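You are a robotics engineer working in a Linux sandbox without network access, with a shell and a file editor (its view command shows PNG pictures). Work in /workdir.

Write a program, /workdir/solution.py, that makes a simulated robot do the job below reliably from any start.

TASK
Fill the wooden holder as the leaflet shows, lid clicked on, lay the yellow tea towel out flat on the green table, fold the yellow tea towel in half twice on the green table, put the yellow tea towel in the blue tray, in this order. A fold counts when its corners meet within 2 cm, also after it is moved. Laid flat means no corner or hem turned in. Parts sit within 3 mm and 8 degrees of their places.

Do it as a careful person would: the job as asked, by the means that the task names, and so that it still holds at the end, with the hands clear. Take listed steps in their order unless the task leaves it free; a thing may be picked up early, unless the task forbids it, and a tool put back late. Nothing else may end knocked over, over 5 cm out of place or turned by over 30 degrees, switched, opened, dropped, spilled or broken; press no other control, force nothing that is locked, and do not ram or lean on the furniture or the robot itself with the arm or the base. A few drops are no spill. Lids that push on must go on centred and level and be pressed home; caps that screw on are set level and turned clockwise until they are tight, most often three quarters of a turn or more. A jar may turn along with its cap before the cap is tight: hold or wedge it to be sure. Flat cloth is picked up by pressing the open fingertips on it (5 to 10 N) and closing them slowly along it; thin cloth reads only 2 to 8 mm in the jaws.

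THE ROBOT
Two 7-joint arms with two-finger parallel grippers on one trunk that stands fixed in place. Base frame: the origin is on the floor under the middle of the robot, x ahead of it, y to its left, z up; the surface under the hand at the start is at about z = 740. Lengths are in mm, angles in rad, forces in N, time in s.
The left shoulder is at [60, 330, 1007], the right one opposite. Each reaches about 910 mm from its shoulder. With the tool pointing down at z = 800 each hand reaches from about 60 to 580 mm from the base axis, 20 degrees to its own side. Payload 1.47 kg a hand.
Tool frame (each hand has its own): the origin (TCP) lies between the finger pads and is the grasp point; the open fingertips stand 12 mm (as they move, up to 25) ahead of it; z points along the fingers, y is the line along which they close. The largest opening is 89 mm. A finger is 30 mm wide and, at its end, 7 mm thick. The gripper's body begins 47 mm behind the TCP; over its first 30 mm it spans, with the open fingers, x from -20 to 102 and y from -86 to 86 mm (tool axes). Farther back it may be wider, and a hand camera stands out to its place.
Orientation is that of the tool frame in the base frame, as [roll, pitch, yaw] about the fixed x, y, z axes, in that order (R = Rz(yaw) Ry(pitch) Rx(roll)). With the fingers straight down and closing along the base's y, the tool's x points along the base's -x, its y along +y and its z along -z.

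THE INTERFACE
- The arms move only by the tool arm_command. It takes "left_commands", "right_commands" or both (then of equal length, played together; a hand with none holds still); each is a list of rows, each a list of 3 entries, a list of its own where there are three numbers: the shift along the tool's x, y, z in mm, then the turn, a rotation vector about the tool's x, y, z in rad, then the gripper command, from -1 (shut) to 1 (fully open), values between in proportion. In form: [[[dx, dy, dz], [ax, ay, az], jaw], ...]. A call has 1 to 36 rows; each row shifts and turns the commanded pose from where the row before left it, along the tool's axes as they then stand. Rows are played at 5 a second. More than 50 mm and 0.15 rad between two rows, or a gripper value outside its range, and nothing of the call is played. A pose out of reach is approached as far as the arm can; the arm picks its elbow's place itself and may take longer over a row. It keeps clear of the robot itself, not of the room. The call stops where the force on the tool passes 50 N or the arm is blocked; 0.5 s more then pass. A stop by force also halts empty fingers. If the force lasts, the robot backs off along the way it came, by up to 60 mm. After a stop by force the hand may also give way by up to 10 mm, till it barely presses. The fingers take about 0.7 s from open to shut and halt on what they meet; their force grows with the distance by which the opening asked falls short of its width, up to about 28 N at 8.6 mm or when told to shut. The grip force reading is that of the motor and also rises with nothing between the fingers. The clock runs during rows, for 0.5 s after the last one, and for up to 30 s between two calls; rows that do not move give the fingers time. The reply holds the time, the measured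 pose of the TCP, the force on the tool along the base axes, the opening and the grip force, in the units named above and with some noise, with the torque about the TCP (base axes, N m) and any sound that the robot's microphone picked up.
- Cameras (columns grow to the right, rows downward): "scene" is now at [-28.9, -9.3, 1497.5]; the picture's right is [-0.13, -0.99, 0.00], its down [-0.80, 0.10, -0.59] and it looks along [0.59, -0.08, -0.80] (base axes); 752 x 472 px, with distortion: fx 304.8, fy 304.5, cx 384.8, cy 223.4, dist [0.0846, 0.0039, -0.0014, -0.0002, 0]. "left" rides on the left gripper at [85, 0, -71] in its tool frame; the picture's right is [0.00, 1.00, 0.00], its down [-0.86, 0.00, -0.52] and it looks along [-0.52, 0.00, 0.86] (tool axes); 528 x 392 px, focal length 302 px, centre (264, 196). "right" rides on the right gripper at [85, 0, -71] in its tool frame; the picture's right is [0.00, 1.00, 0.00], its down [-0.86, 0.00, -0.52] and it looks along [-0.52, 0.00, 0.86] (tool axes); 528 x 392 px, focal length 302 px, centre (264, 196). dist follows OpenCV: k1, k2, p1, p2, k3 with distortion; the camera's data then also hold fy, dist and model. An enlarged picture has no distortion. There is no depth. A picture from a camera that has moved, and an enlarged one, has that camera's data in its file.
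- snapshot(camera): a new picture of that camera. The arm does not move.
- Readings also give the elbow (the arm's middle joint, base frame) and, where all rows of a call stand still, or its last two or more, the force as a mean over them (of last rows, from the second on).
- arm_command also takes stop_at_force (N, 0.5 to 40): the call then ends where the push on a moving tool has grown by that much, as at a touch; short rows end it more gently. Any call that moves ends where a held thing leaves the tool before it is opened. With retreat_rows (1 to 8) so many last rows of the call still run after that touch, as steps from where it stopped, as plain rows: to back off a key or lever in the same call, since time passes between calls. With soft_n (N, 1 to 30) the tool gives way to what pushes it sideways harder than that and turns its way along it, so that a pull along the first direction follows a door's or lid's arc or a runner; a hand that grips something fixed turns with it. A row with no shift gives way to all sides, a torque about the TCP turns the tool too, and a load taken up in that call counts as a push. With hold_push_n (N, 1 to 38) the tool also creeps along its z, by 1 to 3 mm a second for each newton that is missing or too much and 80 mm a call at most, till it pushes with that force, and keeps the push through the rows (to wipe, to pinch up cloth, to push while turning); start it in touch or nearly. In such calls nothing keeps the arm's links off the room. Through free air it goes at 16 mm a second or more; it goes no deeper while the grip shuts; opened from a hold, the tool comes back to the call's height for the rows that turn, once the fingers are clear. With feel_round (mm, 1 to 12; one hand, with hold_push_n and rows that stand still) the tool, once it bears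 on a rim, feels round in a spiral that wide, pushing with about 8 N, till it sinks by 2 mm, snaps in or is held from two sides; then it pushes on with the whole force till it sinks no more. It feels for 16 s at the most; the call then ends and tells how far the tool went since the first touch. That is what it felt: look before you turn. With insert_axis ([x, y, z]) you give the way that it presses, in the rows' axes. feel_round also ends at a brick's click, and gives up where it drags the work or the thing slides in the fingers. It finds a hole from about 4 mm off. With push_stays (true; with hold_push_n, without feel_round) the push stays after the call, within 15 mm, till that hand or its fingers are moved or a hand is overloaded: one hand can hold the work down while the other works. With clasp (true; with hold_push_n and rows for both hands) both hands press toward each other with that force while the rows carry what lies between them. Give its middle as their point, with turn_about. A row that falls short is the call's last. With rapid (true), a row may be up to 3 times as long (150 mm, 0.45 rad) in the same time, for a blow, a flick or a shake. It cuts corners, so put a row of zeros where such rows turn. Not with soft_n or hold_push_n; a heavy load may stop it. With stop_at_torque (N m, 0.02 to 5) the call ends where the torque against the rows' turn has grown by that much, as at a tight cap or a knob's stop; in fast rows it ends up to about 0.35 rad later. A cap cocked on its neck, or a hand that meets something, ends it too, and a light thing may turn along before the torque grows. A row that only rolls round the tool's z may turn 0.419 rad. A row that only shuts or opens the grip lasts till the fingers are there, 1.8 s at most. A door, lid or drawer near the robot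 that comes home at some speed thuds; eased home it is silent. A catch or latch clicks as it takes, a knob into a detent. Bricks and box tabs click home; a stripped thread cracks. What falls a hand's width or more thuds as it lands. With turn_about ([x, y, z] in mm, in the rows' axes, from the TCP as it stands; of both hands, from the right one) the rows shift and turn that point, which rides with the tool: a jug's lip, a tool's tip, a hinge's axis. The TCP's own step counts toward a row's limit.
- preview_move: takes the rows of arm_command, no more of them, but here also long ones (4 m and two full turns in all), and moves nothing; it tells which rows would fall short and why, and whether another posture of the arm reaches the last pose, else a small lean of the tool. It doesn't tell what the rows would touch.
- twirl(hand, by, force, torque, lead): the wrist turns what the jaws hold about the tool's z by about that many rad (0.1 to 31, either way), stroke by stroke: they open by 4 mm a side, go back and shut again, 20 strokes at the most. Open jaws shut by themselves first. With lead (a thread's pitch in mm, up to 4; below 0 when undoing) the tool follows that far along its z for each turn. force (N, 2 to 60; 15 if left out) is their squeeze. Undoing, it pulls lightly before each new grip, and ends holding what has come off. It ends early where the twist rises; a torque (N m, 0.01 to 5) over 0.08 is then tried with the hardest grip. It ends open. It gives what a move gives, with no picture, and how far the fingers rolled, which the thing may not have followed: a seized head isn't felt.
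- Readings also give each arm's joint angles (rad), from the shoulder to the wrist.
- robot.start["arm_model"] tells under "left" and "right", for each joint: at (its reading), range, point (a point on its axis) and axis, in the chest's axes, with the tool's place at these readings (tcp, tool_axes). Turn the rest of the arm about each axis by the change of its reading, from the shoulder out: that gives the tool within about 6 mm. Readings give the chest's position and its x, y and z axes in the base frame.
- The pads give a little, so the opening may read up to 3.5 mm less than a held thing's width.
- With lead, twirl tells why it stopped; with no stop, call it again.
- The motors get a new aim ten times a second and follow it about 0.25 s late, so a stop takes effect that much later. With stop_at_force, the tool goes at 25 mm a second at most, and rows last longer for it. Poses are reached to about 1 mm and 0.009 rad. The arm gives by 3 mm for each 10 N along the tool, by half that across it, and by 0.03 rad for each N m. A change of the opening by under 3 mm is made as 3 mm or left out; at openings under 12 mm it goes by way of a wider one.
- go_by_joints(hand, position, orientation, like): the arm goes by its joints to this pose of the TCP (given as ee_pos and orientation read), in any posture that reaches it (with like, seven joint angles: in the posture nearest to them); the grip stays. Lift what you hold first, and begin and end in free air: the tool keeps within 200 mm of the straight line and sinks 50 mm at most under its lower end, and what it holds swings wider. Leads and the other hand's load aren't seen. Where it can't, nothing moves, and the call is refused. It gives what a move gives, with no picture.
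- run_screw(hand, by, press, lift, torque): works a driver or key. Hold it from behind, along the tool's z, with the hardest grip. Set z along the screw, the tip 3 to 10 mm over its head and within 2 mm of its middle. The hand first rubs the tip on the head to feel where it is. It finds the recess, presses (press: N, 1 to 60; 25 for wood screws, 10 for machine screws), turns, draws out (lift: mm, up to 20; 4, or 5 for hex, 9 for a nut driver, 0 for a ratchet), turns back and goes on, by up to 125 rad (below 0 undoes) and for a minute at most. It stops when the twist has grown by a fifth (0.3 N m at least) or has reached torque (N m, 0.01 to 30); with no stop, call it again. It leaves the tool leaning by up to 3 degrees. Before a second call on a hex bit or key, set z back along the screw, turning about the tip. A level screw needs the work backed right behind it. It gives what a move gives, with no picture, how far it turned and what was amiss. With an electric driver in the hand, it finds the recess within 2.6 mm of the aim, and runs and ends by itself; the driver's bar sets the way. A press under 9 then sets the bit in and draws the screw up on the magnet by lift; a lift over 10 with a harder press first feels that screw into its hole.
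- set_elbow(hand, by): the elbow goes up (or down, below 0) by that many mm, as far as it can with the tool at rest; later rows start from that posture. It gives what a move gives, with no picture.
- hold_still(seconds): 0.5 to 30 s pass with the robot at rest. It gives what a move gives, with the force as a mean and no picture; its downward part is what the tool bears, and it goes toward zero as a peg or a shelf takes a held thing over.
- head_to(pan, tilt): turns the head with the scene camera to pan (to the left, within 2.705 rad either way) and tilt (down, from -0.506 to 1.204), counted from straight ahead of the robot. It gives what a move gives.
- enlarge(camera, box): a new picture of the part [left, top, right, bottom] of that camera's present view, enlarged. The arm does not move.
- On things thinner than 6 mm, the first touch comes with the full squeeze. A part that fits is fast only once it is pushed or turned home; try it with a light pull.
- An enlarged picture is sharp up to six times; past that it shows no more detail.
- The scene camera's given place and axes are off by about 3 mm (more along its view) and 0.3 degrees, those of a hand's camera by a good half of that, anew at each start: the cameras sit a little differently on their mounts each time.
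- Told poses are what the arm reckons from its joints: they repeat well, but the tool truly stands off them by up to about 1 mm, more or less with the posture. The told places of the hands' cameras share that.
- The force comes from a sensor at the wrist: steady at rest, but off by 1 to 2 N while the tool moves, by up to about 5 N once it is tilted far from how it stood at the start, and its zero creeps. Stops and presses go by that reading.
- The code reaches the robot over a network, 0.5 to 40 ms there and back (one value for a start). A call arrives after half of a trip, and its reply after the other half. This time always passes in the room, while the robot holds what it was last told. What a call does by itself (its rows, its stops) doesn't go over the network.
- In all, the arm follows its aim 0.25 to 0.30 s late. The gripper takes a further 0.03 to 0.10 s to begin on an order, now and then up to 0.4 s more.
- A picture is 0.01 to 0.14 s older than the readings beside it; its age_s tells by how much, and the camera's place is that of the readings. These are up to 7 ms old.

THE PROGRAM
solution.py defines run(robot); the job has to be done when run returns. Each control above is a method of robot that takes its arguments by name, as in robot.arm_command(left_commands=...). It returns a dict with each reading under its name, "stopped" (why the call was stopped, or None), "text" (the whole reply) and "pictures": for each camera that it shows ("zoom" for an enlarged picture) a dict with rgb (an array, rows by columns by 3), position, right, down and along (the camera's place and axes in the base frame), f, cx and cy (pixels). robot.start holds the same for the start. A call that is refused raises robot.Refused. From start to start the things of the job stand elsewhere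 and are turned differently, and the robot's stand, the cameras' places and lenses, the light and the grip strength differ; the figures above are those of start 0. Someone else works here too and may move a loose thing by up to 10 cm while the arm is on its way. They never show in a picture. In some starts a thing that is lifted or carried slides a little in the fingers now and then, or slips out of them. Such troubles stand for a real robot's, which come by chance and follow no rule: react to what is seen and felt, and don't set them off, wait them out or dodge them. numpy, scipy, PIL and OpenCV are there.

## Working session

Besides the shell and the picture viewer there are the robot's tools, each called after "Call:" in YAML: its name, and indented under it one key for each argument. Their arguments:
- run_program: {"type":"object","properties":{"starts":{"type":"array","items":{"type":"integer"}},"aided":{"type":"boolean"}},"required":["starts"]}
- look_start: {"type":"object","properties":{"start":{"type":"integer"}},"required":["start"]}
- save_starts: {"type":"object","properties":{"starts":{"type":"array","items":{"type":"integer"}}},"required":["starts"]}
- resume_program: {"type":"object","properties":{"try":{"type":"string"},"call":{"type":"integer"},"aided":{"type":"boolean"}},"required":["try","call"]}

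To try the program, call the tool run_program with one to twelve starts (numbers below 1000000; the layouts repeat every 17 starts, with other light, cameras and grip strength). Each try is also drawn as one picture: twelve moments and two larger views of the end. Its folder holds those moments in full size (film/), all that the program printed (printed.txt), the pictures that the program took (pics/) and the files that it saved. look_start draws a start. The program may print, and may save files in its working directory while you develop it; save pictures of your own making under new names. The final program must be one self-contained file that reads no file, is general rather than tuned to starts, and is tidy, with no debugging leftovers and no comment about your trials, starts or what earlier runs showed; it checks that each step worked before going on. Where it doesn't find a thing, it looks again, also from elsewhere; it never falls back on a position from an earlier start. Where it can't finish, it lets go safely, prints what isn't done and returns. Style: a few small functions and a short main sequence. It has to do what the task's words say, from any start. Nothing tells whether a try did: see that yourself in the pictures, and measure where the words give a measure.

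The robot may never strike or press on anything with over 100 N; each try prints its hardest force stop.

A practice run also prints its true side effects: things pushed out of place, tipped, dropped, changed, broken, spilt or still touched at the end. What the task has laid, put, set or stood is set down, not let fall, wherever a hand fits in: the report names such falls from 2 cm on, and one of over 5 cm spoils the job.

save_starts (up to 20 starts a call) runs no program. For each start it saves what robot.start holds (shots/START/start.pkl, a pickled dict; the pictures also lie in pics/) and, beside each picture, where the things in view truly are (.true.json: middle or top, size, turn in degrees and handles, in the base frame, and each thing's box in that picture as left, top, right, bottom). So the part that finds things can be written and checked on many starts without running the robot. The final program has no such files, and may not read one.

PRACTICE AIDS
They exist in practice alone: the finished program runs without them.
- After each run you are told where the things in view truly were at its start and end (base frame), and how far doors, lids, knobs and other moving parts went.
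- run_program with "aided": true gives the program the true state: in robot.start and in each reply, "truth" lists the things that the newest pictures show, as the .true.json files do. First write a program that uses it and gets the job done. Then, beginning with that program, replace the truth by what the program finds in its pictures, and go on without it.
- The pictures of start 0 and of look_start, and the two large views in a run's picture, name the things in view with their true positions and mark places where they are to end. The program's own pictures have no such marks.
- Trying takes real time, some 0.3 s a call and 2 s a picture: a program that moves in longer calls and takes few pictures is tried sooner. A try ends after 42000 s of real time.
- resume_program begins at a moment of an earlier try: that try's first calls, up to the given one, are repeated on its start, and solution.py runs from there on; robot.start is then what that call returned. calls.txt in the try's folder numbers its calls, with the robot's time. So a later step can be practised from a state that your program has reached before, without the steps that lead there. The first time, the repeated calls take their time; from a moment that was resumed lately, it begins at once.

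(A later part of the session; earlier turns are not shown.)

Call:
run_program:
  starts: [164,165,166,167,168,169,170,171,172,173,174,175]
  aided: true

```text
start 164: the program ran to its end; ended at 1564 s after 733 calls; force stops 0; side effects: none; picture: runs/088_start164/film.png
truly, at the start (base frame, mm): wooden holder middle [720.0, 318.0, 769.0], turned -78.0 degrees; large pastry ring middle [523.0, 335.0, 748.0], turned -78.0 degrees; medium pastry ring middle [511.0, 421.0, 748.0], turned -74.0 degrees; small pastry ring middle [603.0, 367.0, 748.0], turned 146.0 degrees; tiny pastry ring middle [589.0, 32.0, 748.0], turned 135.0 degrees; round cake stamp middle [654.0, 121.0, 765.0], turned -144.0 degrees; square cake stamp middle [604.0, 137.0, 765.0], turned -117.0 degrees; triangular cake stamp middle [597.0, 278.0, 765.0], turned -71.0 degrees; oblong cake stamp middle [520.0, 85.0, 765.0], turned 120.0 degrees; dye pot middle [592.0, 455.0, 755.0], turned 144.0 degrees; dye pot lid middle [514.0, 254.0, 746.0], turned 62.0 degrees; yellow tea towel middle [620.0, -151.0, 759.0], its own corners [[512.0, -153.0, 741.0], [609.0, -231.0, 763.0], [768.0, -154.0, 742.0], [682.0, -29.0, 741.0]], 26% lying open; green table top [765.0, -100.0, 740.0], turned -90.0 degrees; tray top [702.0, -489.0, 744.0], turned -71.0 degrees; blue tray middle [702.0, -489.0, 752.0], turned -71.0 degrees
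truly, at the end (base frame, mm): wooden holder middle [720.0, 318.0, 769.0], turned -78.0 degrees; large pastry ring middle [703.0, 394.0, 766.0], turned -73.0 degrees; medium pastry ring middle [703.0, 395.0, 776.0], turned -79.0 degrees; small pastry ring middle [703.0, 395.0, 786.0], turned 148.0 degrees; tiny pastry ring middle [704.0, 394.0, 796.0], turned 172.0 degrees; round cake stamp middle [691.0, 330.0, 775.0], turned -112.0 degrees; square cake stamp middle [741.0, 341.0, 775.0], turned -78.0 degrees; triangular cake stamp middle [705.0, 280.0, 775.0], turned -78.0 degrees; oblong cake stamp middle [752.0, 290.0, 775.0], turned 102.0 degrees; dye pot middle [737.0, 233.0, 765.0], turned 143.0 degrees; dye pot lid middle [737.0, 233.0, 781.0], turned 84.0 degrees; yellow tea towel middle [563.0, 35.0, 742.0], its own corners [[505.0, 220.0, 746.0], [432.0, -89.0, 741.0], [427.0, -113.0, 741.0], [470.0, 200.0, 741.0]], 53% lying open; green table top [765.0, -100.0, 740.0], turned -90.0 degrees; tray top [719.0, -519.0, 744.0], turned -75.0 degrees
Stopped, as the towel does not lie flat. Not done: lay the towel out flat, fold it once, fold it again, put it in the tray

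start 165: the program ran to its end; ended at 1675 s after 780 calls; force stops 0; side effects: none; picture: runs/088_start165/film.png
truly, at the start (base frame, mm): wooden holder middle [622.0, 407.0, 769.0], turned -92.0 degrees; large pastry ring middle [601.0, 165.0, 748.0], turned -37.0 degrees; medium pastry ring middle [486.0, 443.0, 748.0], turned 132.0 degrees; small pastry ring middle [409.0, 252.0, 748.0], turned 3.0 degrees; tiny pastry ring middle [369.0, 382.0, 748.0], turned 63.0 degrees; round cake stamp middle [550.0, 249.0, 765.0], turned -3.0 degrees; square cake stamp middle [477.0, 322.0, 765.0], turned -129.0 degrees; triangular cake stamp middle [412.0, 483.0, 765.0], turned -152.0 degrees; oblong cake stamp middle [480.0, 149.0, 765.0], turned -132.0 degrees; dye pot middle [407.0, 105.0, 755.0], turned -101.0 degrees; dye pot lid middle [496.0, 236.0, 746.0], turned 88.0 degrees; yellow tea towel middle [550.0, -89.0, 760.0], its own corners [[467.0, -149.0, 741.0], [586.0, -192.0, 764.0], [685.0, -18.0, 747.0], [508.0, 10.0, 741.0]], 23% lying open; green table top [665.0, -50.0, 740.0], turned -90.0 degrees; tray top [630.0, -363.0, 744.0], turned -73.0 degrees
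truly, at the end (base frame, mm): wooden holder middle [622.0, 407.0, 769.0], turned -92.0 degrees; large pastry ring middle [624.0, 485.0, 766.0], turned -5.0 degrees; medium pastry ring middle [625.0, 486.0, 776.0], turned 133.0 degrees; small pastry ring middle [625.0, 486.0, 786.0], turned 30.0 degrees; tiny pastry ring middle [625.0, 486.0, 796.0], turned 70.0 degrees; round cake stamp middle [598.0, 426.0, 775.0], turned -2.0 degrees; square cake stamp middle [648.0, 424.0, 775.0], turned -92.0 degrees; triangular cake stamp middle [592.0, 371.0, 775.0], turned 148.0 degrees; oblong cake stamp middle [645.0, 372.0, 775.0], turned -93.0 degrees; dye pot middle [618.0, 321.0, 765.0], turned -71.0 degrees; dye pot lid middle [618.0, 321.0, 781.0], turned 94.0 degrees; yellow tea towel middle [633.0, -352.0, 747.0], its own corners [[506.0, -312.0, 748.0], [506.0, -312.0, 747.0], [508.0, -312.0, 745.0], [506.0, -322.0, 751.0]], 26% lying open; green table top [665.0, -50.0, 740.0], turned -90.0 degrees; tray top [630.0, -363.0, 744.0], turned -73.0 degrees
The holder is filled, and the towel lies folded in the tray.

start 166: the program ran to its end; ended at 1563 s after 727 calls; force stops 0; side effects: none; picture: runs/088_start166/film.png
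truly, at the start (base frame, mm): wooden holder middle [575.0, 172.0, 769.0], turned -92.0 degrees; large pastry ring middle [336.0, 275.0, 748.0], turned 72.0 degrees; medium pastry ring middle [525.0, 387.0, 748.0], turned -121.0 degrees; small pastry ring middle [417.0, 167.0, 748.0], turned -6.0 degrees; tiny pastry ring middle [307.0, 21.0, 748.0], turned -160.0 degrees; round cake stamp middle [404.0, 232.0, 765.0], turned 107.0 degrees; square cake stamp middle [472.0, 242.0, 765.0], turned 146.0 degrees; triangular cake stamp middle [478.0, 134.0, 765.0], turned 110.0 degrees; oblong cake stamp middle [453.0, 80.0, 765.0], turned -33.0 degrees; dye pot middle [354.0, 393.0, 755.0], turned -160.0 degrees; dye pot lid middle [445.0, 350.0, 746.0], turned 121.0 degrees; yellow tea towel middle [535.0, -128.0, 759.0], its own corners [[452.0, -205.0, 741.0], [564.0, -243.0, 741.0], [671.0, -49.0, 743.0], [504.0, 4.0, 741.0]], 30% lying open; green table top [615.0, -100.0, 740.0], turned -90.0 degrees; tray top [546.0, -438.0, 744.0], turned -91.0 degrees; blue tray middle [546.0, -438.0, 752.0], turned -91.0 degrees; holder leaflet middle [789.0, 198.0, 873.0], turned -76.0 degrees
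truly, at the end (base frame, mm): wooden holder middle [574.0, 172.0, 769.0], turned -91.0 degrees; large pastry ring middle [575.0, 250.0, 766.0], turned 71.0 degrees; medium pastry ring middle [575.0, 250.0, 776.0], turned -135.0 degrees; small pastry ring middle [575.0, 251.0, 786.0], turned 18.0 degrees; tiny pastry ring middle [576.0, 250.0, 796.0], turned -118.0 degrees; round cake stamp middle [549.0, 191.0, 775.0], turned 122.0 degrees; square cake stamp middle [599.0, 189.0, 775.0], turned 179.0 degrees; triangular cake stamp middle [545.0, 135.0, 775.0], turned 149.0 degrees; oblong cake stamp middle [598.0, 138.0, 775.0], turned -91.0 degrees; dye pot middle [572.0, 85.0, 765.0], turned -172.0 degrees; dye pot lid middle [572.0, 85.0, 781.0], turned 126.0 degrees; yellow tea towel middle [567.0, -137.0, 744.0], its own corners [[756.0, -247.0, 757.0], [786.0, -27.0, 748.0], [365.0, 45.0, 741.0], [342.0, -258.0, 753.0]], 83% lying open; green table top [615.0, -100.0, 740.0], turned -90.0 degrees; tray top [545.0, -470.0, 744.0], turned -90.0 degrees; blue tray middle [545.0, -470.0, 752.0], turned -90.0 degrees
Stopped, as the towel does not lie flat. Not done: lay the towel out flat, fold it once, fold it again, put it in the tray

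start 167: the program ran to its end; ended at 1626 s after 806 calls; force stops 0; side effects: none; picture: runs/088_start167/film.png
truly, at the start (base frame, mm): wooden holder middle [684.0, 386.0, 769.0], turned -90.0 degrees; large pastry ring middle [432.0, 34.0, 748.0], turned 30.0 degrees; medium pastry ring middle [626.0, 139.0, 748.0], turned -53.0 degrees; small pastry ring middle [415.0, 147.0, 748.0], turned 141.0 degrees; tiny pastry ring middle [561.0, 416.0, 748.0], turned -170.0 degrees; round cake stamp middle [550.0, 490.0, 765.0], turned 56.0 degrees; square cake stamp middle [518.0, 170.0, 765.0], turned -93.0 degrees; triangular cake stamp middle [391.0, 252.0, 765.0], turned -90.0 degrees; oblong cake stamp middle [559.0, 268.0, 765.0], turned -130.0 degrees; dye pot middle [585.0, 345.0, 755.0], turned 0.0 degrees; dye pot lid middle [483.0, 286.0, 746.0], turned 12.0 degrees; yellow tea towel middle [629.0, -91.0, 760.0], its own corners [[531.0, -128.0, 741.0], [621.0, -206.0, 754.0], [764.0, -40.0, 741.0], [644.0, 44.0, 741.0]], 26% lying open; green table top [715.0, -50.0, 740.0], turned -90.0 degrees; tray top [555.0, -425.0, 744.0], turned -89.0 degrees; blue tray middle [555.0, -425.0, 752.0], turned -89.0 degrees
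truly, at the end (base frame, mm): wooden holder middle [684.0, 386.0, 769.0], turned -90.0 degrees; large pastry ring middle [684.0, 464.0, 766.0], turned 81.0 degrees; medium pastry ring middle [684.0, 464.0, 776.0], turned -21.0 degrees; small pastry ring middle [684.0, 464.0, 786.0], turned -171.0 degrees; tiny pastry ring middle [683.0, 464.0, 796.0], turned -167.0 degrees; round cake stamp middle [659.0, 404.0, 775.0], turned 37.0 degrees; square cake stamp middle [709.0, 404.0, 775.0], turned -90.0 degrees; triangular cake stamp middle [660.0, 353.0, 775.0], turned -90.0 degrees; oblong cake stamp middle [709.0, 353.0, 775.0], turned -90.0 degrees; dye pot middle [683.0, 299.0, 765.0], turned -2.0 degrees; dye pot lid middle [683.0, 299.0, 781.0], turned 17.0 degrees; yellow tea towel middle [560.0, -420.0, 748.0], its own corners [[450.0, -345.0, 748.0], [448.0, -349.0, 749.0], [448.0, -351.0, 750.0], [451.0, -349.0, 745.0]], 26% lying open; green table top [715.0, -50.0, 740.0], turned -90.0 degrees; tray top [555.0, -425.0, 744.0], turned -89.0 degrees; blue tray middle [555.0, -425.0, 752.0], turned -89.0 degrees
The holder is filled, and the towel lies folded in the tray.

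start 168: the program ran to its end; ended at 1606 s after 774 calls; force stops 0; side effects: none; picture: runs/088_start168/film.png
truly, at the start (base frame, mm): wooden holder middle [713.0, 298.0, 769.0], turned -91.0 degrees; large pastry ring middle [534.0, 19.0, 748.0], turned 66.0 degrees; medium pastry ring middle [472.0, 445.0, 748.0], turned -121.0 degrees; small pastry ring middle [754.0, 126.0, 748.0], turned -61.0 degrees; tiny pastry ring middle [622.0, 387.0, 748.0], turned 37.0 degrees; round cake stamp middle [639.0, 120.0, 765.0], turned 88.0 degrees; square cake stamp middle [488.0, 200.0, 765.0], turned 26.0 degrees; triangular cake stamp middle [587.0, 239.0, 765.0], turned -53.0 degrees; oblong cake stamp middle [620.0, 330.0, 765.0], turned 1.0 degrees; dye pot middle [554.0, 428.0, 755.0], turned -98.0 degrees; dye pot lid middle [503.0, 299.0, 746.0], turned -118.0 degrees; yellow tea towel middle [612.0, -102.0, 760.0], its own corners [[526.0, -167.0, 741.0], [644.0, -207.0, 770.0], [747.0, -32.0, 741.0], [569.0, 29.0, 741.0]], 29% lying open; green table top [765.0, -100.0, 740.0], turned -90.0 degrees; tray top [626.0, -548.0, 744.0], turned -93.0 degrees
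truly, at the end (base frame, mm): wooden holder middle [713.0, 298.0, 769.0], turned -90.0 degrees; large pastry ring middle [712.0, 376.0, 766.0], turned 104.0 degrees; medium pastry ring middle [713.0, 376.0, 776.0], turned -133.0 degrees; small pastry ring middle [713.0, 377.0, 786.0], turned -11.0 degrees; tiny pastry ring middle [713.0, 377.0, 796.0], turned 41.0 degrees; round cake stamp middle [688.0, 317.0, 775.0], turned 102.0 degrees; square cake stamp middle [737.0, 317.0, 775.0], turned 0.0 degrees; triangular cake stamp middle [690.0, 264.0, 775.0], turned -91.0 degrees; oblong cake stamp middle [737.0, 265.0, 775.0], turned -90.0 degrees; dye pot middle [713.0, 211.0, 765.0], turned -109.0 degrees; dye pot lid middle [713.0, 211.0, 781.0], turned -123.0 degrees; yellow tea towel middle [664.0, 25.0, 745.0], its own corners [[782.0, -176.0, 753.0], [529.0, -178.0, 741.0], [497.0, 98.0, 758.0], [724.0, 94.0, 747.0]], 66% lying open; green table top [765.0, -100.0, 740.0], turned -90.0 degrees; tray top [626.0, -548.0, 744.0], turned -93.0 degrees
Stopped, as the towel does not lie flat. Not done: lay the towel out flat, fold it once, fold it again, put it in the tray

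start 169: the program ran to its end; ended at 1204 s after 598 calls; force stops 0; side effects: none; picture: runs/088_start169/film.png
truly, at the start (base frame, mm): wooden holder middle [707.0, 356.0, 769.0], turned -97.0 degrees; large pastry ring middle [562.0, 254.0, 748.0], turned -70.0 degrees; medium pastry ring middle [583.0, 447.0, 748.0], turned -109.0 degrees; small pastry ring middle [453.0, 281.0, 748.0], turned 175.0 degrees; tiny pastry ring middle [424.0, 167.0, 748.0], turned 103.0 degrees; round cake stamp middle [609.0, 371.0, 765.0], turned 58.0 degrees; square cake stamp middle [565.0, 133.0, 765.0], turned -41.0 degrees; triangular cake stamp middle [406.0, 380.0, 765.0], turned -37.0 degrees; oblong cake stamp middle [519.0, 44.0, 765.0], turned 32.0 degrees; dye pot middle [484.0, 375.0, 755.0], turned -169.0 degrees; dye pot lid middle [446.0, 447.0, 746.0], turned -149.0 degrees; yellow tea towel middle [658.0, -111.0, 760.0], its own corners [[556.0, -108.0, 741.0], [625.0, -204.0, 741.0], [804.0, -104.0, 741.0], [702.0, -9.0, 741.0]], 25% lying open; green table top [715.0, -50.0, 740.0], turned -90.0 degrees; tray top [692.0, -394.0, 744.0], turned -74.0 degrees
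truly, at the end (base frame, mm): wooden holder middle [707.0, 356.0, 769.0], turned -97.0 degrees; large pastry ring middle [717.0, 434.0, 766.0], turned -52.0 degrees; medium pastry ring middle [717.0, 434.0, 776.0], turned -113.0 degrees; small pastry ring middle [718.0, 433.0, 786.0], turned -169.0 degrees; tiny pastry ring middle [717.0, 434.0, 796.0], turned 136.0 degrees; round cake stamp middle [685.0, 377.0, 775.0], turned 46.0 degrees; square cake stamp middle [734.0, 372.0, 775.0], turned -7.0 degrees; triangular cake stamp middle [681.0, 326.0, 775.0], turned -97.0 degrees; oblong cake stamp middle [728.0, 319.0, 775.0], turned 83.0 degrees; dye pot middle [696.0, 270.0, 765.0], turned 177.0 degrees; dye pot lid middle [696.0, 270.0, 781.0], turned -173.0 degrees; yellow tea towel middle [709.0, -422.0, 751.0], its own corners [[597.0, -389.0, 745.0], [586.0, -373.0, 745.0], [586.0, -377.0, 750.0], [637.0, -376.0, 745.0]], 25% lying open; green table top [715.0, -50.0, 740.0], turned -90.0 degrees; tray top [709.0, -430.0, 744.0], turned -79.0 degrees
The holder is filled, and the towel lies folded in the tray.

start 170: the program ran to its end; ended at 1583 s after 729 calls; force stops 0; side effects: none; picture: runs/088_start170/film.png
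truly, at the start (base frame, mm): wooden holder middle [677.0, 350.0, 769.0], turned 92.0 degrees; large pastry ring middle [560.0, 301.0, 748.0], turned 103.0 degrees; medium pastry ring middle [438.0, 254.0, 748.0], turned -90.0 degrees; small pastry ring middle [553.0, 500.0, 748.0], turned -46.0 degrees; tiny pastry ring middle [488.0, 334.0, 748.0], turned 146.0 degrees; round cake stamp middle [470.0, 419.0, 765.0], turned -35.0 degrees; square cake stamp middle [625.0, 127.0, 765.0], turned 79.0 degrees; triangular cake stamp middle [478.0, 477.0, 765.0], turned 80.0 degrees; oblong cake stamp middle [435.0, 347.0, 765.0], turned 64.0 degrees; dye pot middle [578.0, 381.0, 755.0], turned -71.0 degrees; dye pot lid middle [553.0, 166.0, 746.0], turned 74.0 degrees; yellow tea towel middle [661.0, -109.0, 762.0], its own corners [[556.0, -128.0, 741.0], [653.0, -205.0, 741.0], [801.0, -85.0, 741.0], [674.0, 2.0, 766.0]], 20% lying open; green table top [715.0, -50.0, 740.0], turned -90.0 degrees; tray top [600.0, -458.0, 744.0], turned -82.0 degrees
truly, at the end (base frame, mm): wooden holder middle [678.0, 350.0, 769.0], turned 92.0 degrees; large pastry ring middle [680.0, 272.0, 766.0], turned 101.0 degrees; medium pastry ring middle [680.0, 273.0, 776.0], turned -84.0 degrees; small pastry ring middle [680.0, 272.0, 786.0], turned -70.0 degrees; tiny pastry ring middle [680.0, 272.0, 796.0], turned 140.0 degrees; round cake stamp middle [703.0, 333.0, 775.0], turned -46.0 degrees; square cake stamp middle [653.0, 332.0, 775.0], turned 92.0 degrees; triangular cake stamp middle [700.0, 385.0, 775.0], turned 91.0 degrees; oblong cake stamp middle [651.0, 383.0, 775.0], turned 91.0 degrees; dye pot middle [674.0, 437.0, 765.0], turned -76.0 degrees; dye pot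 lid middle [674.0, 437.0, 781.0], turned 93.0 degrees; yellow tea towel middle [657.0, -36.0, 742.0], its own corners [[828.0, 86.0, 756.0], [806.0, -157.0, 750.0], [425.0, -107.0, 753.0], [459.0, 144.0, 741.0]], 83% lying open; green table top [715.0, -50.0, 740.0], turned -90.0 degrees; tray top [600.0, -458.0, 744.0], turned -82.0 degrees; blue tray middle [600.0, -458.0, 752.0], turned -82.0 degrees
Stopped, as the towel does not lie flat. Not done: lay the towel out flat, fold it once, fold it again, put it in the tray

start 171: the program ran to its end; ended at 1629 s after 751 calls; force stops 0; side effects: none; picture: runs/088_start171/film.png
truly, at the start (base frame, mm): wooden holder middle [656.0, 262.0, 769.0], turned -85.0 degrees; large pastry ring middle [509.0, 341.0, 748.0], turned -175.0 degrees; medium pastry ring middle [394.0, 537.0, 748.0], turned 17.0 degrees; small pastry ring middle [486.0, 130.0, 748.0], turned 95.0 degrees; tiny pastry ring middle [547.0, 470.0, 748.0], turned 55.0 degrees; round cake stamp middle [461.0, 425.0, 765.0], turned 66.0 degrees; square cake stamp middle [559.0, 185.0, 765.0], turned 27.0 degrees; triangular cake stamp middle [427.0, 334.0, 765.0], turned -67.0 degrees; oblong cake stamp middle [418.0, 231.0, 765.0], turned 119.0 degrees; dye pot middle [356.0, 446.0, 755.0], turned 173.0 degrees; dye pot lid middle [505.0, 551.0, 746.0], turned 38.0 degrees; yellow tea towel middle [574.0, -36.0, 758.0], its own corners [[475.0, -41.0, 741.0], [525.0, -146.0, 755.0], [757.0, 0.0, 741.0], [674.0, 132.0, 743.0]], 32% lying open; green table top [665.0, 0.0, 740.0], turned -90.0 degrees; tray top [617.0, -296.0, 744.0], turned -106.0 degrees; blue tray middle [617.0, -296.0, 752.0], turned -106.0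 degrees
truly, at the end (base frame, mm): wooden holder middle [656.0, 262.0, 769.0], turned -85.0 degrees; large pastry ring middle [649.0, 341.0, 766.0], turned -175.0 degrees; medium pastry ring middle [649.0, 340.0, 776.0], turned -13.0 degrees; small pastry ring middle [649.0, 340.0, 786.0], turned 121.0 degrees; tiny pastry ring middle [649.0, 340.0, 796.0], turned 38.0 degrees; round cake stamp middle [629.0, 278.0, 775.0], turned 58.0 degrees; square cake stamp middle [679.0, 282.0, 775.0], turned 5.0 degrees; triangular cake stamp middle [636.0, 226.0, 775.0], turned -85.0 degrees; oblong cake stamp middle [684.0, 231.0, 775.0], turned 95.0 degrees; dye pot middle [663.0, 176.0, 765.0], turned 154.0 degrees; dye pot lid middle [663.0, 176.0, 781.0], turned 16.0 degrees; yellow tea towel middle [506.0, -151.0, 748.0], its own corners [[516.0, -255.0, 745.0], [293.0, -287.0, 740.0], [434.0, 98.0, 741.0], [665.0, 16.0, 742.0]], 81% lying open; green table top [665.0, 0.0, 740.0], turned -90.0 degrees; tray top [601.0, -336.0, 744.0], turned -101.0 degrees
Stopped, as the towel does not lie flat. Not done: lay the towel out flat, fold it once, fold it again, put it in the tray

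start 172: the program ran to its end; ended at 1620 s after 715 calls; force stops 0; side effects: none; picture: runs/088_start172/film.png
truly, at the start (base frame, mm): wooden holder middle [686.0, 314.0, 769.0], turned -99.0 degrees; large pastry ring middle [475.0, 295.0, 748.0], turned 10.0 degrees; medium pastry ring middle [542.0, 523.0, 748.0], turned 18.0 degrees; small pastry ring middle [546.0, 115.0, 748.0], turned -160.0 degrees; tiny pastry ring middle [547.0, 214.0, 748.0], turned 79.0 degrees; round cake stamp middle [638.0, 472.0, 765.0], turned 109.0 degrees; square cake stamp middle [575.0, 409.0, 765.0], turned -58.0 degrees; triangular cake stamp middle [462.0, 562.0, 765.0], turned -26.0 degrees; oblong cake stamp middle [518.0, 374.0, 765.0], turned -89.0 degrees; dye pot middle [405.0, 73.0, 755.0], turned 179.0 degrees; dye pot lid middle [450.0, 388.0, 746.0], turned -165.0 degrees; yellow tea towel middle [530.0, -25.0, 760.0], its own corners [[450.0, -92.0, 741.0], [601.0, -119.0, 745.0], [663.0, 38.0, 741.0], [505.0, 100.0, 741.0]], 25% lying open; green table top [715.0, 0.0, 740.0], turned -90.0 degrees; tray top [595.0, -363.0, 744.0], turned -114.0 degrees
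truly, at the end (base frame, mm): wooden holder middle [686.0, 314.0, 769.0], turned -99.0 degrees; large pastry ring middle [698.0, 390.0, 766.0], turned 19.0 degrees; medium pastry ring middle [698.0, 390.0, 776.0], turned -1.0 degrees; small pastry ring middle [698.0, 391.0, 786.0], turned 121.0 degrees; tiny pastry ring middle [698.0, 390.0, 796.0], turned 96.0 degrees; round cake stamp middle [665.0, 335.0, 775.0], turned 87.0 degrees; square cake stamp middle [714.0, 327.0, 775.0], turned -99.0 degrees; triangular cake stamp middle [658.0, 283.0, 775.0], turned -98.0 degrees; oblong cake stamp middle [706.0, 276.0, 775.0], turned -99.0 degrees; dye pot middle [672.0, 227.0, 765.0], turned -154.0 degrees; dye pot lid middle [672.0, 227.0, 781.0], turned 177.0 degrees; yellow tea towel middle [642.0, -19.0, 742.0], its own corners [[454.0, 179.0, 741.0], [398.0, -127.0, 741.0], [776.0, -205.0, 744.0], [820.0, 93.0, 755.0]], 92% lying open; green table top [715.0, 0.0, 740.0], turned -90.0 degrees; tray top [575.0, -413.0, 744.0], turned -105.0 degrees; blue tray middle [575.0, -413.0, 752.0], turned -105.0 degrees
Stopped, as the towel does not lie flat. Not done: lay the towel out flat, fold it once, fold it again, put it in the tray

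start 173: the program ran to its end; ended at 1602 s after 729 calls; force stops 0; side effects: none; picture: runs/088_start173/film.png
truly, at the start (base frame, mm): wooden holder middle [616.0, 383.0, 769.0], turned -88.0 degrees; large pastry ring middle [535.0, 178.0, 748.0], turned 67.0 degrees; medium pastry ring middle [455.0, 448.0, 748.0], turned 98.0 degrees; small pastry ring middle [446.0, 347.0, 748.0], turned -110.0 degrees; tiny pastry ring middle [418.0, 45.0, 748.0], turned -39.0 degrees; round cake stamp middle [367.0, 176.0, 765.0], turned 137.0 degrees; square cake stamp middle [359.0, 238.0, 765.0], turned -94.0 degrees; triangular cake stamp middle [361.0, 501.0, 765.0], turned 8.0 degrees; oblong cake stamp middle [356.0, 353.0, 765.0], turned 80.0 degrees; dye pot middle [342.0, 431.0, 755.0], turned -58.0 degrees; dye pot lid middle [288.0, 270.0, 746.0], turned -104.0 degrees; yellow tea towel middle [490.0, -31.0, 759.0], its own corners [[401.0, -83.0, 741.0], [493.0, -152.0, 749.0], [631.0, 34.0, 741.0], [475.0, 99.0, 741.0]], 27% lying open; green table top [615.0, -50.0, 740.0], turned -90.0 degrees; tray top [488.0, -502.0, 744.0], turned -84.0 degrees
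truly, at the end (base frame, mm): wooden holder middle [616.0, 383.0, 769.0], turned -88.0 degrees; large pastry ring middle [613.0, 462.0, 766.0], turned 98.0 degrees; medium pastry ring middle [613.0, 461.0, 776.0], turned 95.0 degrees; small pastry ring middle [614.0, 461.0, 786.0], turned -99.0 degrees; tiny pastry ring middle [614.0, 461.0, 796.0], turned 15.0 degrees; round cake stamp middle [591.0, 400.0, 775.0], turned 167.0 degrees; square cake stamp middle [641.0, 402.0, 775.0], turned -88.0 degrees; triangular cake stamp middle [589.0, 352.0, 775.0], turned 32.0 degrees; oblong cake stamp middle [642.0, 351.0, 775.0], turned 92.0 degrees; dye pot middle [619.0, 296.0, 765.0], turned -76.0 degrees; dye pot lid middle [619.0, 296.0, 781.0], turned -86.0 degrees; yellow tea towel middle [557.0, -44.0, 741.0], its own corners [[357.0, 147.0, 741.0], [312.0, -166.0, 741.0], [700.0, -224.0, 750.0], [749.0, 69.0, 755.0]], 94% lying open; green table top [615.0, -50.0, 740.0], turned -90.0 degrees; tray top [488.0, -502.0, 744.0], turned -84.0 degrees; blue tray middle [488.0, -502.0, 752.0], turned -84.0 degrees
Stopped, as the towel does not lie flat. Not done: lay the towel out flat, fold it once, fold it again, put it in the tray

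start 174: the program ran to its end; ended at 1582 s after 714 calls; force stops 0; side effects: none; picture: runs/088_start174/film.png
truly, at the start (base frame, mm): wooden holder middle [765.0, 327.0, 769.0], turned -93.0 degrees; large pastry ring middle [594.0, 322.0, 748.0], turned -74.0 degrees; medium pastry ring middle [524.0, 179.0, 748.0], turned -94.0 degrees; small pastry ring middle [561.0, 510.0, 748.0], turned 23.0 degrees; tiny pastry ring middle [485.0, 248.0, 748.0], turned 26.0 degrees; round cake stamp middle [583.0, 433.0, 765.0], turned 172.0 degrees; square cake stamp middle [667.0, 309.0, 765.0], turned -38.0 degrees; triangular cake stamp middle [490.0, 520.0, 765.0], turned 100.0 degrees; oblong cake stamp middle [728.0, 510.0, 765.0], turned -168.0 degrees; dye pot middle [591.0, 163.0, 755.0], turned 86.0 degrees; dye pot lid middle [473.0, 441.0, 746.0], turned 11.0 degrees; yellow tea towel middle [622.0, -20.0, 759.0], its own corners [[523.0, -49.0, 741.0], [606.0, -118.0, 741.0], [767.0, 27.0, 741.0], [594.0, 87.0, 741.0]], 26% lying open; green table top [765.0, 0.0, 740.0], turned -90.0 degrees; tray top [620.0, -292.0, 744.0], turned -108.0 degrees; blue tray middle [620.0, -292.0, 752.0], turned -108.0 degrees
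truly, at the end (base frame, mm): wooden holder middle [765.0, 327.0, 769.0], turned -92.0 degrees; large pastry ring middle [768.0, 406.0, 766.0], turned -69.0 degrees; medium pastry ring middle [768.0, 406.0, 776.0], turned -71.0 degrees; small pastry ring middle [768.0, 405.0, 786.0], turned 9.0 degrees; tiny pastry ring middle [768.0, 405.0, 796.0], turned 41.0 degrees; round cake stamp middle [741.0, 346.0, 775.0], turned 159.0 degrees; square cake stamp middle [791.0, 344.0, 775.0], turned -3.0 degrees; triangular cake stamp middle [734.0, 299.0, 775.0], turned 27.0 degrees; oblong cake stamp middle [789.0, 293.0, 775.0], turned 88.0 degrees; dye pot middle [761.0, 240.0, 765.0], turned 100.0 degrees; dye pot lid middle [761.0, 240.0, 781.0], turned -7.0 degrees; yellow tea towel middle [699.0, -41.0, 743.0], its own corners [[466.0, -174.0, 741.0], [490.0, 135.0, 741.0], [925.0, 96.0, 741.0], [894.0, -165.0, 741.0]], 92% lying open; green table top [765.0, 0.0, 740.0], turned -90.0 degrees; tray top [601.0, -325.0, 744.0], turned -102.0 degrees
Stopped, as the towel does not lie flat. Not done: lay the towel out flat, fold it once, fold it again, put it in the tray

start 175: the program ran to its end; ended at 1281 s after 643 calls; force stops 0; side effects: none; picture: runs/088_start175/film.png
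truly, at the start (base frame, mm): wooden holder middle [706.0, 272.0, 769.0], turned 99.0 degrees; large pastry ring middle [528.0, 387.0, 748.0], turned 176.0 degrees; medium pastry ring middle [651.0, 471.0, 748.0], turned 173.0 degrees; small pastry ring middle [582.0, 307.0, 748.0], turned -101.0 degrees; tiny pastry ring middle [450.0, 218.0, 748.0], turned 157.0 degrees; round cake stamp middle [514.0, 96.0, 765.0], turned -100.0 degrees; square cake stamp middle [575.0, 144.0, 765.0], turned 46.0 degrees; triangular cake stamp middle [581.0, 561.0, 765.0], turned 177.0 degrees; oblong cake stamp middle [516.0, 255.0, 765.0], turned -97.0 degrees; dye pot middle [493.0, 536.0, 755.0], turned 156.0 degrees; dye pot lid middle [470.0, 466.0, 746.0], turned -72.0 degrees; yellow tea towel middle [628.0, -58.0, 761.0], its own corners [[529.0, -99.0, 741.0], [639.0, -159.0, 757.0], [762.0, 2.0, 741.0], [639.0, 66.0, 741.0]], 24% lying open; green table top [765.0, 0.0, 740.0], turned -90.0 degrees; tray top [744.0, -426.0, 744.0], turned -87.0 degrees
truly, at the end (base frame, mm): wooden holder middle [703.0, 273.0, 769.0], turned 98.0 degrees; large pastry ring middle [714.0, 197.0, 766.0], turned 157.0 degrees; medium pastry ring middle [714.0, 197.0, 776.0], turned 146.0 degrees; small pastry ring middle [713.0, 197.0, 786.0], turned -112.0 degrees; tiny pastry ring middle [714.0, 196.0, 796.0], turned 160.0 degrees; round cake stamp middle [729.0, 259.0, 775.0], turned -66.0 degrees; square cake stamp middle [680.0, 252.0, 775.0], turned 97.0 degrees; triangular cake stamp middle [721.0, 310.0, 775.0], turned 98.0 degrees; oblong cake stamp middle [673.0, 304.0, 775.0], turned -82.0 degrees; dye pot middle [689.0, 360.0, 765.0], turned 132.0 degrees; dye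 pot lid middle [689.0, 360.0, 781.0], turned -82.0 degrees; yellow tea towel middle [744.0, -421.0, 748.0], its own corners [[630.0, -363.0, 756.0], [630.0, -352.0, 745.0], [628.0, -351.0, 747.0], [629.0, -359.0, 750.0]], 26% lying open; green table top [765.0, 0.0, 740.0], turned -90.0 degrees; tray top [744.0, -426.0, 744.0], turned -87.0 degrees
The holder is filled, and the towel lies folded in the tray.
```

```bash
cd /workdir/dev; cat m18.py; for r in 164 165 166 167 168 169 170 171 172 173 174 175; do python3 m18.py 088_start$r; done; grep -h FRONT ../runs/088_*/notes.txt
```

```text
import sys,re,glob,collections
pre=sys.argv[1]
for run in sorted(glob.glob(f'/workdir/runs/{pre}*')):
    out=[]
    for l in open(run+'/notes.txt'):
        m=re.match(r'\[(\d+) (\d+)s\] +(\S+) ?(.*)',l)
        if not m: continue
        n,t,k,r=m.groups(); w=r.split()
        if k in('OBSERVE','FOLD1','FOLD2','TRAY'): out.append(f'| {n}{"" if k[0]=="O" else " "+k} a{w[1]}')
        elif k=='HOLD': out.append(('Z' if w[1]=='same' else 'B' if w[0]=='hem' else 'L')+w[2].strip('-'))
        elif k=='PINCHED' and w[4]!='ok': out.append('EMPTY')
        elif k=='stretched': out.append('%d/%d'%(float(w[0]),float(w[1])))
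        elif k=='STAGE': out.append('STAGE'+w[0])
        elif k=='released': out.append('LAST')
        elif k=='PART1': out.append(f'holder {t}s')
        elif k in('LOST','NOT','stopped','TROUBLE','ASTRAY','SLIPPED'): out.append(k+(w[0] if k=='NOT' else '')+n)
    print(run[-7:],' '.join(out))
tart164 holder 247s | 208 a36 L 268/265 | 233 a69 | 240 a69 Bl 207/330 | 260 a91 Zl 205/445 | 280 a114 Zl 194/330 | 300 a81 Zl EMPTY | 316 a82 L 374/260 | 341 a96 Bl 262/295 | 361 a117 Bl 268/250 | 381 a104 Zlr 229/410 | 401 a114 Zl 194/375 | 421 a89 Zr 210/425 | 441 a139 Blr 250/420 | 461 a132 Blr 250/415 LAST | 482 a108 | 496 a145 STAGE1 | 523 FOLD1 a76 | 525 a76 Br 262/170 | 545 a60 Bl 264/255 | 565 a83 Blr 259/415 | 585 a134 Blr 257/425 LAST | 606 a109 | 620 a145 STAGE1 | 647 a77 | 649 a77 Bl 225/425 | 669 a133 Blr 254/415 LAST | 690 a109 | 704 a146 STAGE1 | 731 FOLD1 a77 | 733 a77 TROUBLE733
tart165 holder 246s | 211 a36 L 259/145 | 237 a57 Bl 251/285 | 255 a65 Br 247/290 | 275 a97 Zlr 235/460 | 293 a112 Br 164/445 | 312 a110 Zl 260/275 | 331 a84 Zlr 184/465 | 350 a100 Zl 265/330 | 368 a111 Zlr 214/460 | 386 a134 Blr 256/410 | 405 a135 Blr 257/430 LAST | 426 a110 | 440 a146 STAGE1 | 467 a76 | 469 a76 Bl 265/290 | 487 a71 L LOST493 | 499 a71 L NOTDOWN508 | 516 a71 L 472/205 | 540 a81 Br 259/410 | 558 a121 Br 239/415 | 578 a112 Bl 257/270 | 596 a111 Zl 231/440 | 614 a141 | 628 a141 Blr 256/430 | 646 a131 Blr 256/405 LAST | 667 a110 | 681 a146 STAGE1 | 708 FOLD1 a73 STAGE2 | 742 FOLD2 a37 STAGE3 | 777 TRAY a36
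tart166 holder 243s | 216 a43 L LOST230 ASTRAY232 | 240 a24 | 247 a24 L | 260 a29 L 249/130 | 285 a37 L 286/205 | 311 a63 Br 253/280 | 331 a64 L 348/220 | 354 a102 Zl 196/405 | 373 a98 Zl 253/380 | 393 a111 Zl 221/455 | 411 a133 Blr 256/425 | 430 a133 Blr 254/415 LAST | 451 a114 | 465 a144 STAGE1 | 492 a76 | 494 a76 Zlr 167/420 | 513 a74 L EMPTY | 524 a78 L 453/155 | 547 a79 L 391/175 | 570 a59 L 366/160 | 593 a56 L NOTDOWN602 | 610 a49 L 346/240 | 633 a95 Zl EMPTY | 649 a93 Zl 186/465 | 669 a106 Zl 254/270 | 689 a117 Bl 266/315 | 709 a109 Zlr 218/465 | 727 a125 TROUBLE727
tart167 holder 268s | 227 a39 L 480/220 | 250 a89 L 373/290 | 275 a123 Bl 263/290 | 295 a110 Zlr 221/465 | 315 a122 Zl 233/290 | 335 a107 Zl 265/415 | 355 a143 | 369 a146 STAGE1 | 396 FOLD1 a74 | 398 a74 Br 259/420 | 418 a135 Blr 255/415 LAST | 439 a109 | 453 a146 STAGE1 | 480 a78 | 482 a78 Br 266/260 | 502 a69 L 305/305 | 527 a91 Bl 239/275 | 547 a104 Zl 235/445 | 567 a134 Blr 257/415 | 587 a136 Blr 254/415 LAST | 608 a109 | 622 a147 STAGE1 | 649 FOLD1 a75 | 651 a75 Br 260/420 | 671 a134 Blr 253/410 LAST | 692 a109 | 706 a147 STAGE1 | 733 FOLD1 a74 STAGE2 | 767 FOLD2 a37 STAGE3 | 803 TRAY a38
tart168 holder 253s | 214 a43 L EMPTY | 235 a53 L 404/265 | 260 a123 Bl 263/285 | 280 a125 Zlr 221/415 | 300 a123 Zl 196/295 | 320 a95 Zl 210/415 | 340 a134 Blr 254/420 | 359 a134 Blr 252/405 LAST | 380 a110 | 394 a145 STAGE1 | 421 FOLD1 a73 STAGE2 | 455 FOLD2 a38 | 457 a38 Blr 177/185 | 477 a47 L 222/220 | 502 a47 L 278/210 | 528 a61 L 258/255 | 554 a62 B NOTDOWN560 | 566 a62 L EMPTY | 587 a57 L 240/190 | 613 a32 L EMPTY | 634 a31 L | 648 a31 L 225/115 | 674 a27 L | 688 a27 L | 701 a21 L | 715 a21 L | 728 a26 L 308/255 | 754 a85 Br 255/280 | 774 a98 TROUBLE774
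tart169 holder 251s | 208 a36 L 241/150 | 234 a55 | 241 a55 B NOTDOWN247 | 253 a56 L 317/240 | 278 a67 Br 240/240 | 298 a80 Zr 240/460 | 317 a116 Br 192/425 | 336 a108 Br 219/440 | 355 a111 Bl 258/265 | 375 a120 Zl 242/410 | 395 a113 Zl 273/270 | 415 a113 Zl 248/435 | 433 a127 Br 256/420 | 453 a137 Blr 269/420 LAST | 474 a111 | 488 a147 STAGE1 | 515 FOLD1 a75 STAGE2 | 549 FOLD2 a37 STAGE3 | 595 TRAY a38
tart170 holder 253s | 214 a32 L 323/160 | 240 a68 Bl 185/235 | 260 a61 L 315/215 | 285 a99 Zl 229/435 | 303 a137 Blr 253/425 | 322 a129 Blr 261/415 LAST | 343 a110 | 357 a145 STAGE1 | 384 a80 | 386 a80 Bl 266/425 | 405 a132 Blr 255/415 LAST | 426 a109 | 440 a146 STAGE1 | 467 FOLD1 a76 | 469 a76 Br 264/260 | 489 a67 Zlr 257/235 | 509 a63 L 310/130 | 534 a43 L 212/355 | 557 a66 Br 242/275 | 577 a107 Br 264/315 | 597 a117 Br 257/255 | 617 a95 Br EMPTY | 633 a95 Zr 244/450 | 652 a130 Br 238/430 | 671 a119 Zl 268/280 | 691 a99 Zlr 207/465 | 709 a121 Blr 225/420 | 729 a123 TROUBLE729
tart171 holder 272s | 222 a46 L NOTDOWN225 | 229 a46 | 236 a50 L EMPTY | 257 a55 Bl 240/280 | 275 a98 Zlr 212/465 | 295 a114 Zl 267/280 | 313 a124 Zlr 219/400 | 333 a138 Blr 259/430 | 353 a134 Blr 257/435 LAST | 374 a109 | 388 a147 STAGE1 EMPTY | 408 a135 | 410 a135 Blr 255/405 | 430 a134 Blr 264/420 LAST | 451 a109 | 465 a147 STAGE1 | 492 a78 | 494 a78 Zlr 170/335 | 514 a70 B 237/175 | 534 a60 Blr 253/265 | 552 a84 Bl 186/360 | 572 a72 L 350/275 | 596 a123 Zl 268/440 | 614 a135 Bl 256/410 | 634 a131 Blr 262/430 LAST | 655 a103 Zr 263/295 | 675 a109 B 198/310 | 695 a114 Bl 267/275 | 713 a116 Zlr 211/465 | 733 a110 Zl 266/260 | 751 a122 TROUBLE751
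tart172 holder 261s | 219 a36 L 474/215 | 242 a84 Br EMPTY | 258 a85 L 212/425 | 283 a78 Zl EMPTY | 299 a74 Bl 260/305 | 318 a109 Zl 248/445 | 338 a125 Zl 269/275 | 356 a108 Zl 241/400 | 376 a140 Blr 258/420 | 396 a135 Blr 257/415 LAST | 417 a109 | 431 a147 STAGE1 | 458 FOLD1 a79 | 460 a79 Bl 264/325 | 478 a72 L 247/325 | 503 a56 L 294/160 | 528 a51 B 230/180 | 548 a49 B 169/390 | 568 a111 Br 234/420 | 588 a120 | 595 a120 B 234/415 | 615 a118 Zl 266/300 | 635 a99 Zlr 195/435 | 655 a104 Zl 270/315 | 675 a116 Zlr 242/420 | 695 a139 Blr 250/420 | 715 a134 TROUBLE715
tart173 holder 271s | 222 a42 L 290/180 | 247 a66 L 506/195 | 270 a85 L 519/195 | 293 a73 L LOST305 | 313 a74 L 208/435 | 338 a93 Zl 251/290 | 358 a103 Zl EMPTY | 374 a105 Zlr 228/415 | 393 a137 | 407 a143 Blr 256/410 | 425 a134 Br 265/420 | 443 a136 Blr 265/410 LAST | 464 a117 | 478 a147 Blr 261/415 | 496 a137 Br 268/410 | 514 a137 Blr 261/410 LAST | 535 a117 | 549 a147 Blr 262/415 | 567 a136 Br 267/415 | 585 a137 Blr 260/415 LAST | 606 a117 | 620 a147 Blr 261/410 | 638 a136 Br 268/415 | 657 a137 Blr 262/415 LAST | 678 a115 | 692 a147 Blr 259/415 | 710 a136 Br 268/415 | 729 a137 TROUBLE729
tart174 holder 276s | 226 a37 L 313/165 | 250 a67 | 257 a68 L LOST269 | 278 a60 L 314/295 | 303 a80 Bl 209/300 | 321 a89 Zl 214/465 | 341 a115 Zl 229/270 | 359 a90 Zlr 182/465 | 379 a112 Z 194/330 | 399 a77 Br EMPTY | 415 a77 L 420/215 | 438 a80 L 519/220 | 461 a86 Blr 249/410 | 481 a130 Blr 254/420 LAST | 502 a111 | 516 a146 STAGE1 | 543 FOLD1 a75 | 545 a75 Blr 265/260 | 563 a69 Br 170/285 | 583 a71 Br 191/400 | 603 a123 Zl ASTRAY609 NOTDOWN609 | 616 a123 Bl 263/280 | 634 a115 Zlr 213/440 | 654 a118 Bl 226/400 | 674 a113 Zl 232/355 | 692 a84 Zlr 225/435 | 712 a134 TROUBLE712
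tart175 holder 262s | 218 a35 L 278/165 | 244 a69 Bl 208/285 | 264 a64 L 265/205 | 289 a57 L 323/275 | 314 a112 Bl 251/300 | 334 a107 Zl 243/465 | 354 a121 Zl 193/325 | 374 a80 Zl 206/425 | 394 a120 Blr 253/410 | 414 a133 Blr 257/405 LAST | 435 a108 | 449 a144 STAGE1 | 476 FOLD1 a76 | 478 a76 Br 262/430 | 498 a134 Blr 258/425 LAST | 519 a108 | 533 a144 STAGE1 | 560 FOLD1 a73 STAGE2 | 594 FOLD2 a37 STAGE3 | 640 TRAY a39
[205 252s] FRONT 425.54 413.54 [416.54 415.54 409.04]
[208 251s] FRONT 328.78 315.28 [317.78 317.28 313.28]
[213 247s] FRONT 275.61 262.11 [265.11 264.11 260.61]
[224 273s] FRONT 379.0 367.0 [370.  369.  364.5]
[211 258s] FRONT 425.57 415.57 [418.57 417.57 413.57]
[205 256s] FRONT 375.88 365.88 [368.38 367.38 363.88]
[211 259s] FRONT 375.68 367.18 [369.18 368.68 365.18]
[219 278s] FRONT 325.73 316.73 [320.23 319.23 311.73]
[216 266s] FRONT 372.8 364.3 [367.3 366.3 362.8]
[219 276s] FRONT 279.06 267.06 [269.06 268.06 265.56]
[223 282s] FRONT 428.65 418.65 [420.65 419.65 416.65]
[215 267s] FRONT 428.48 414.98 [416.98 416.48 409.96]
```

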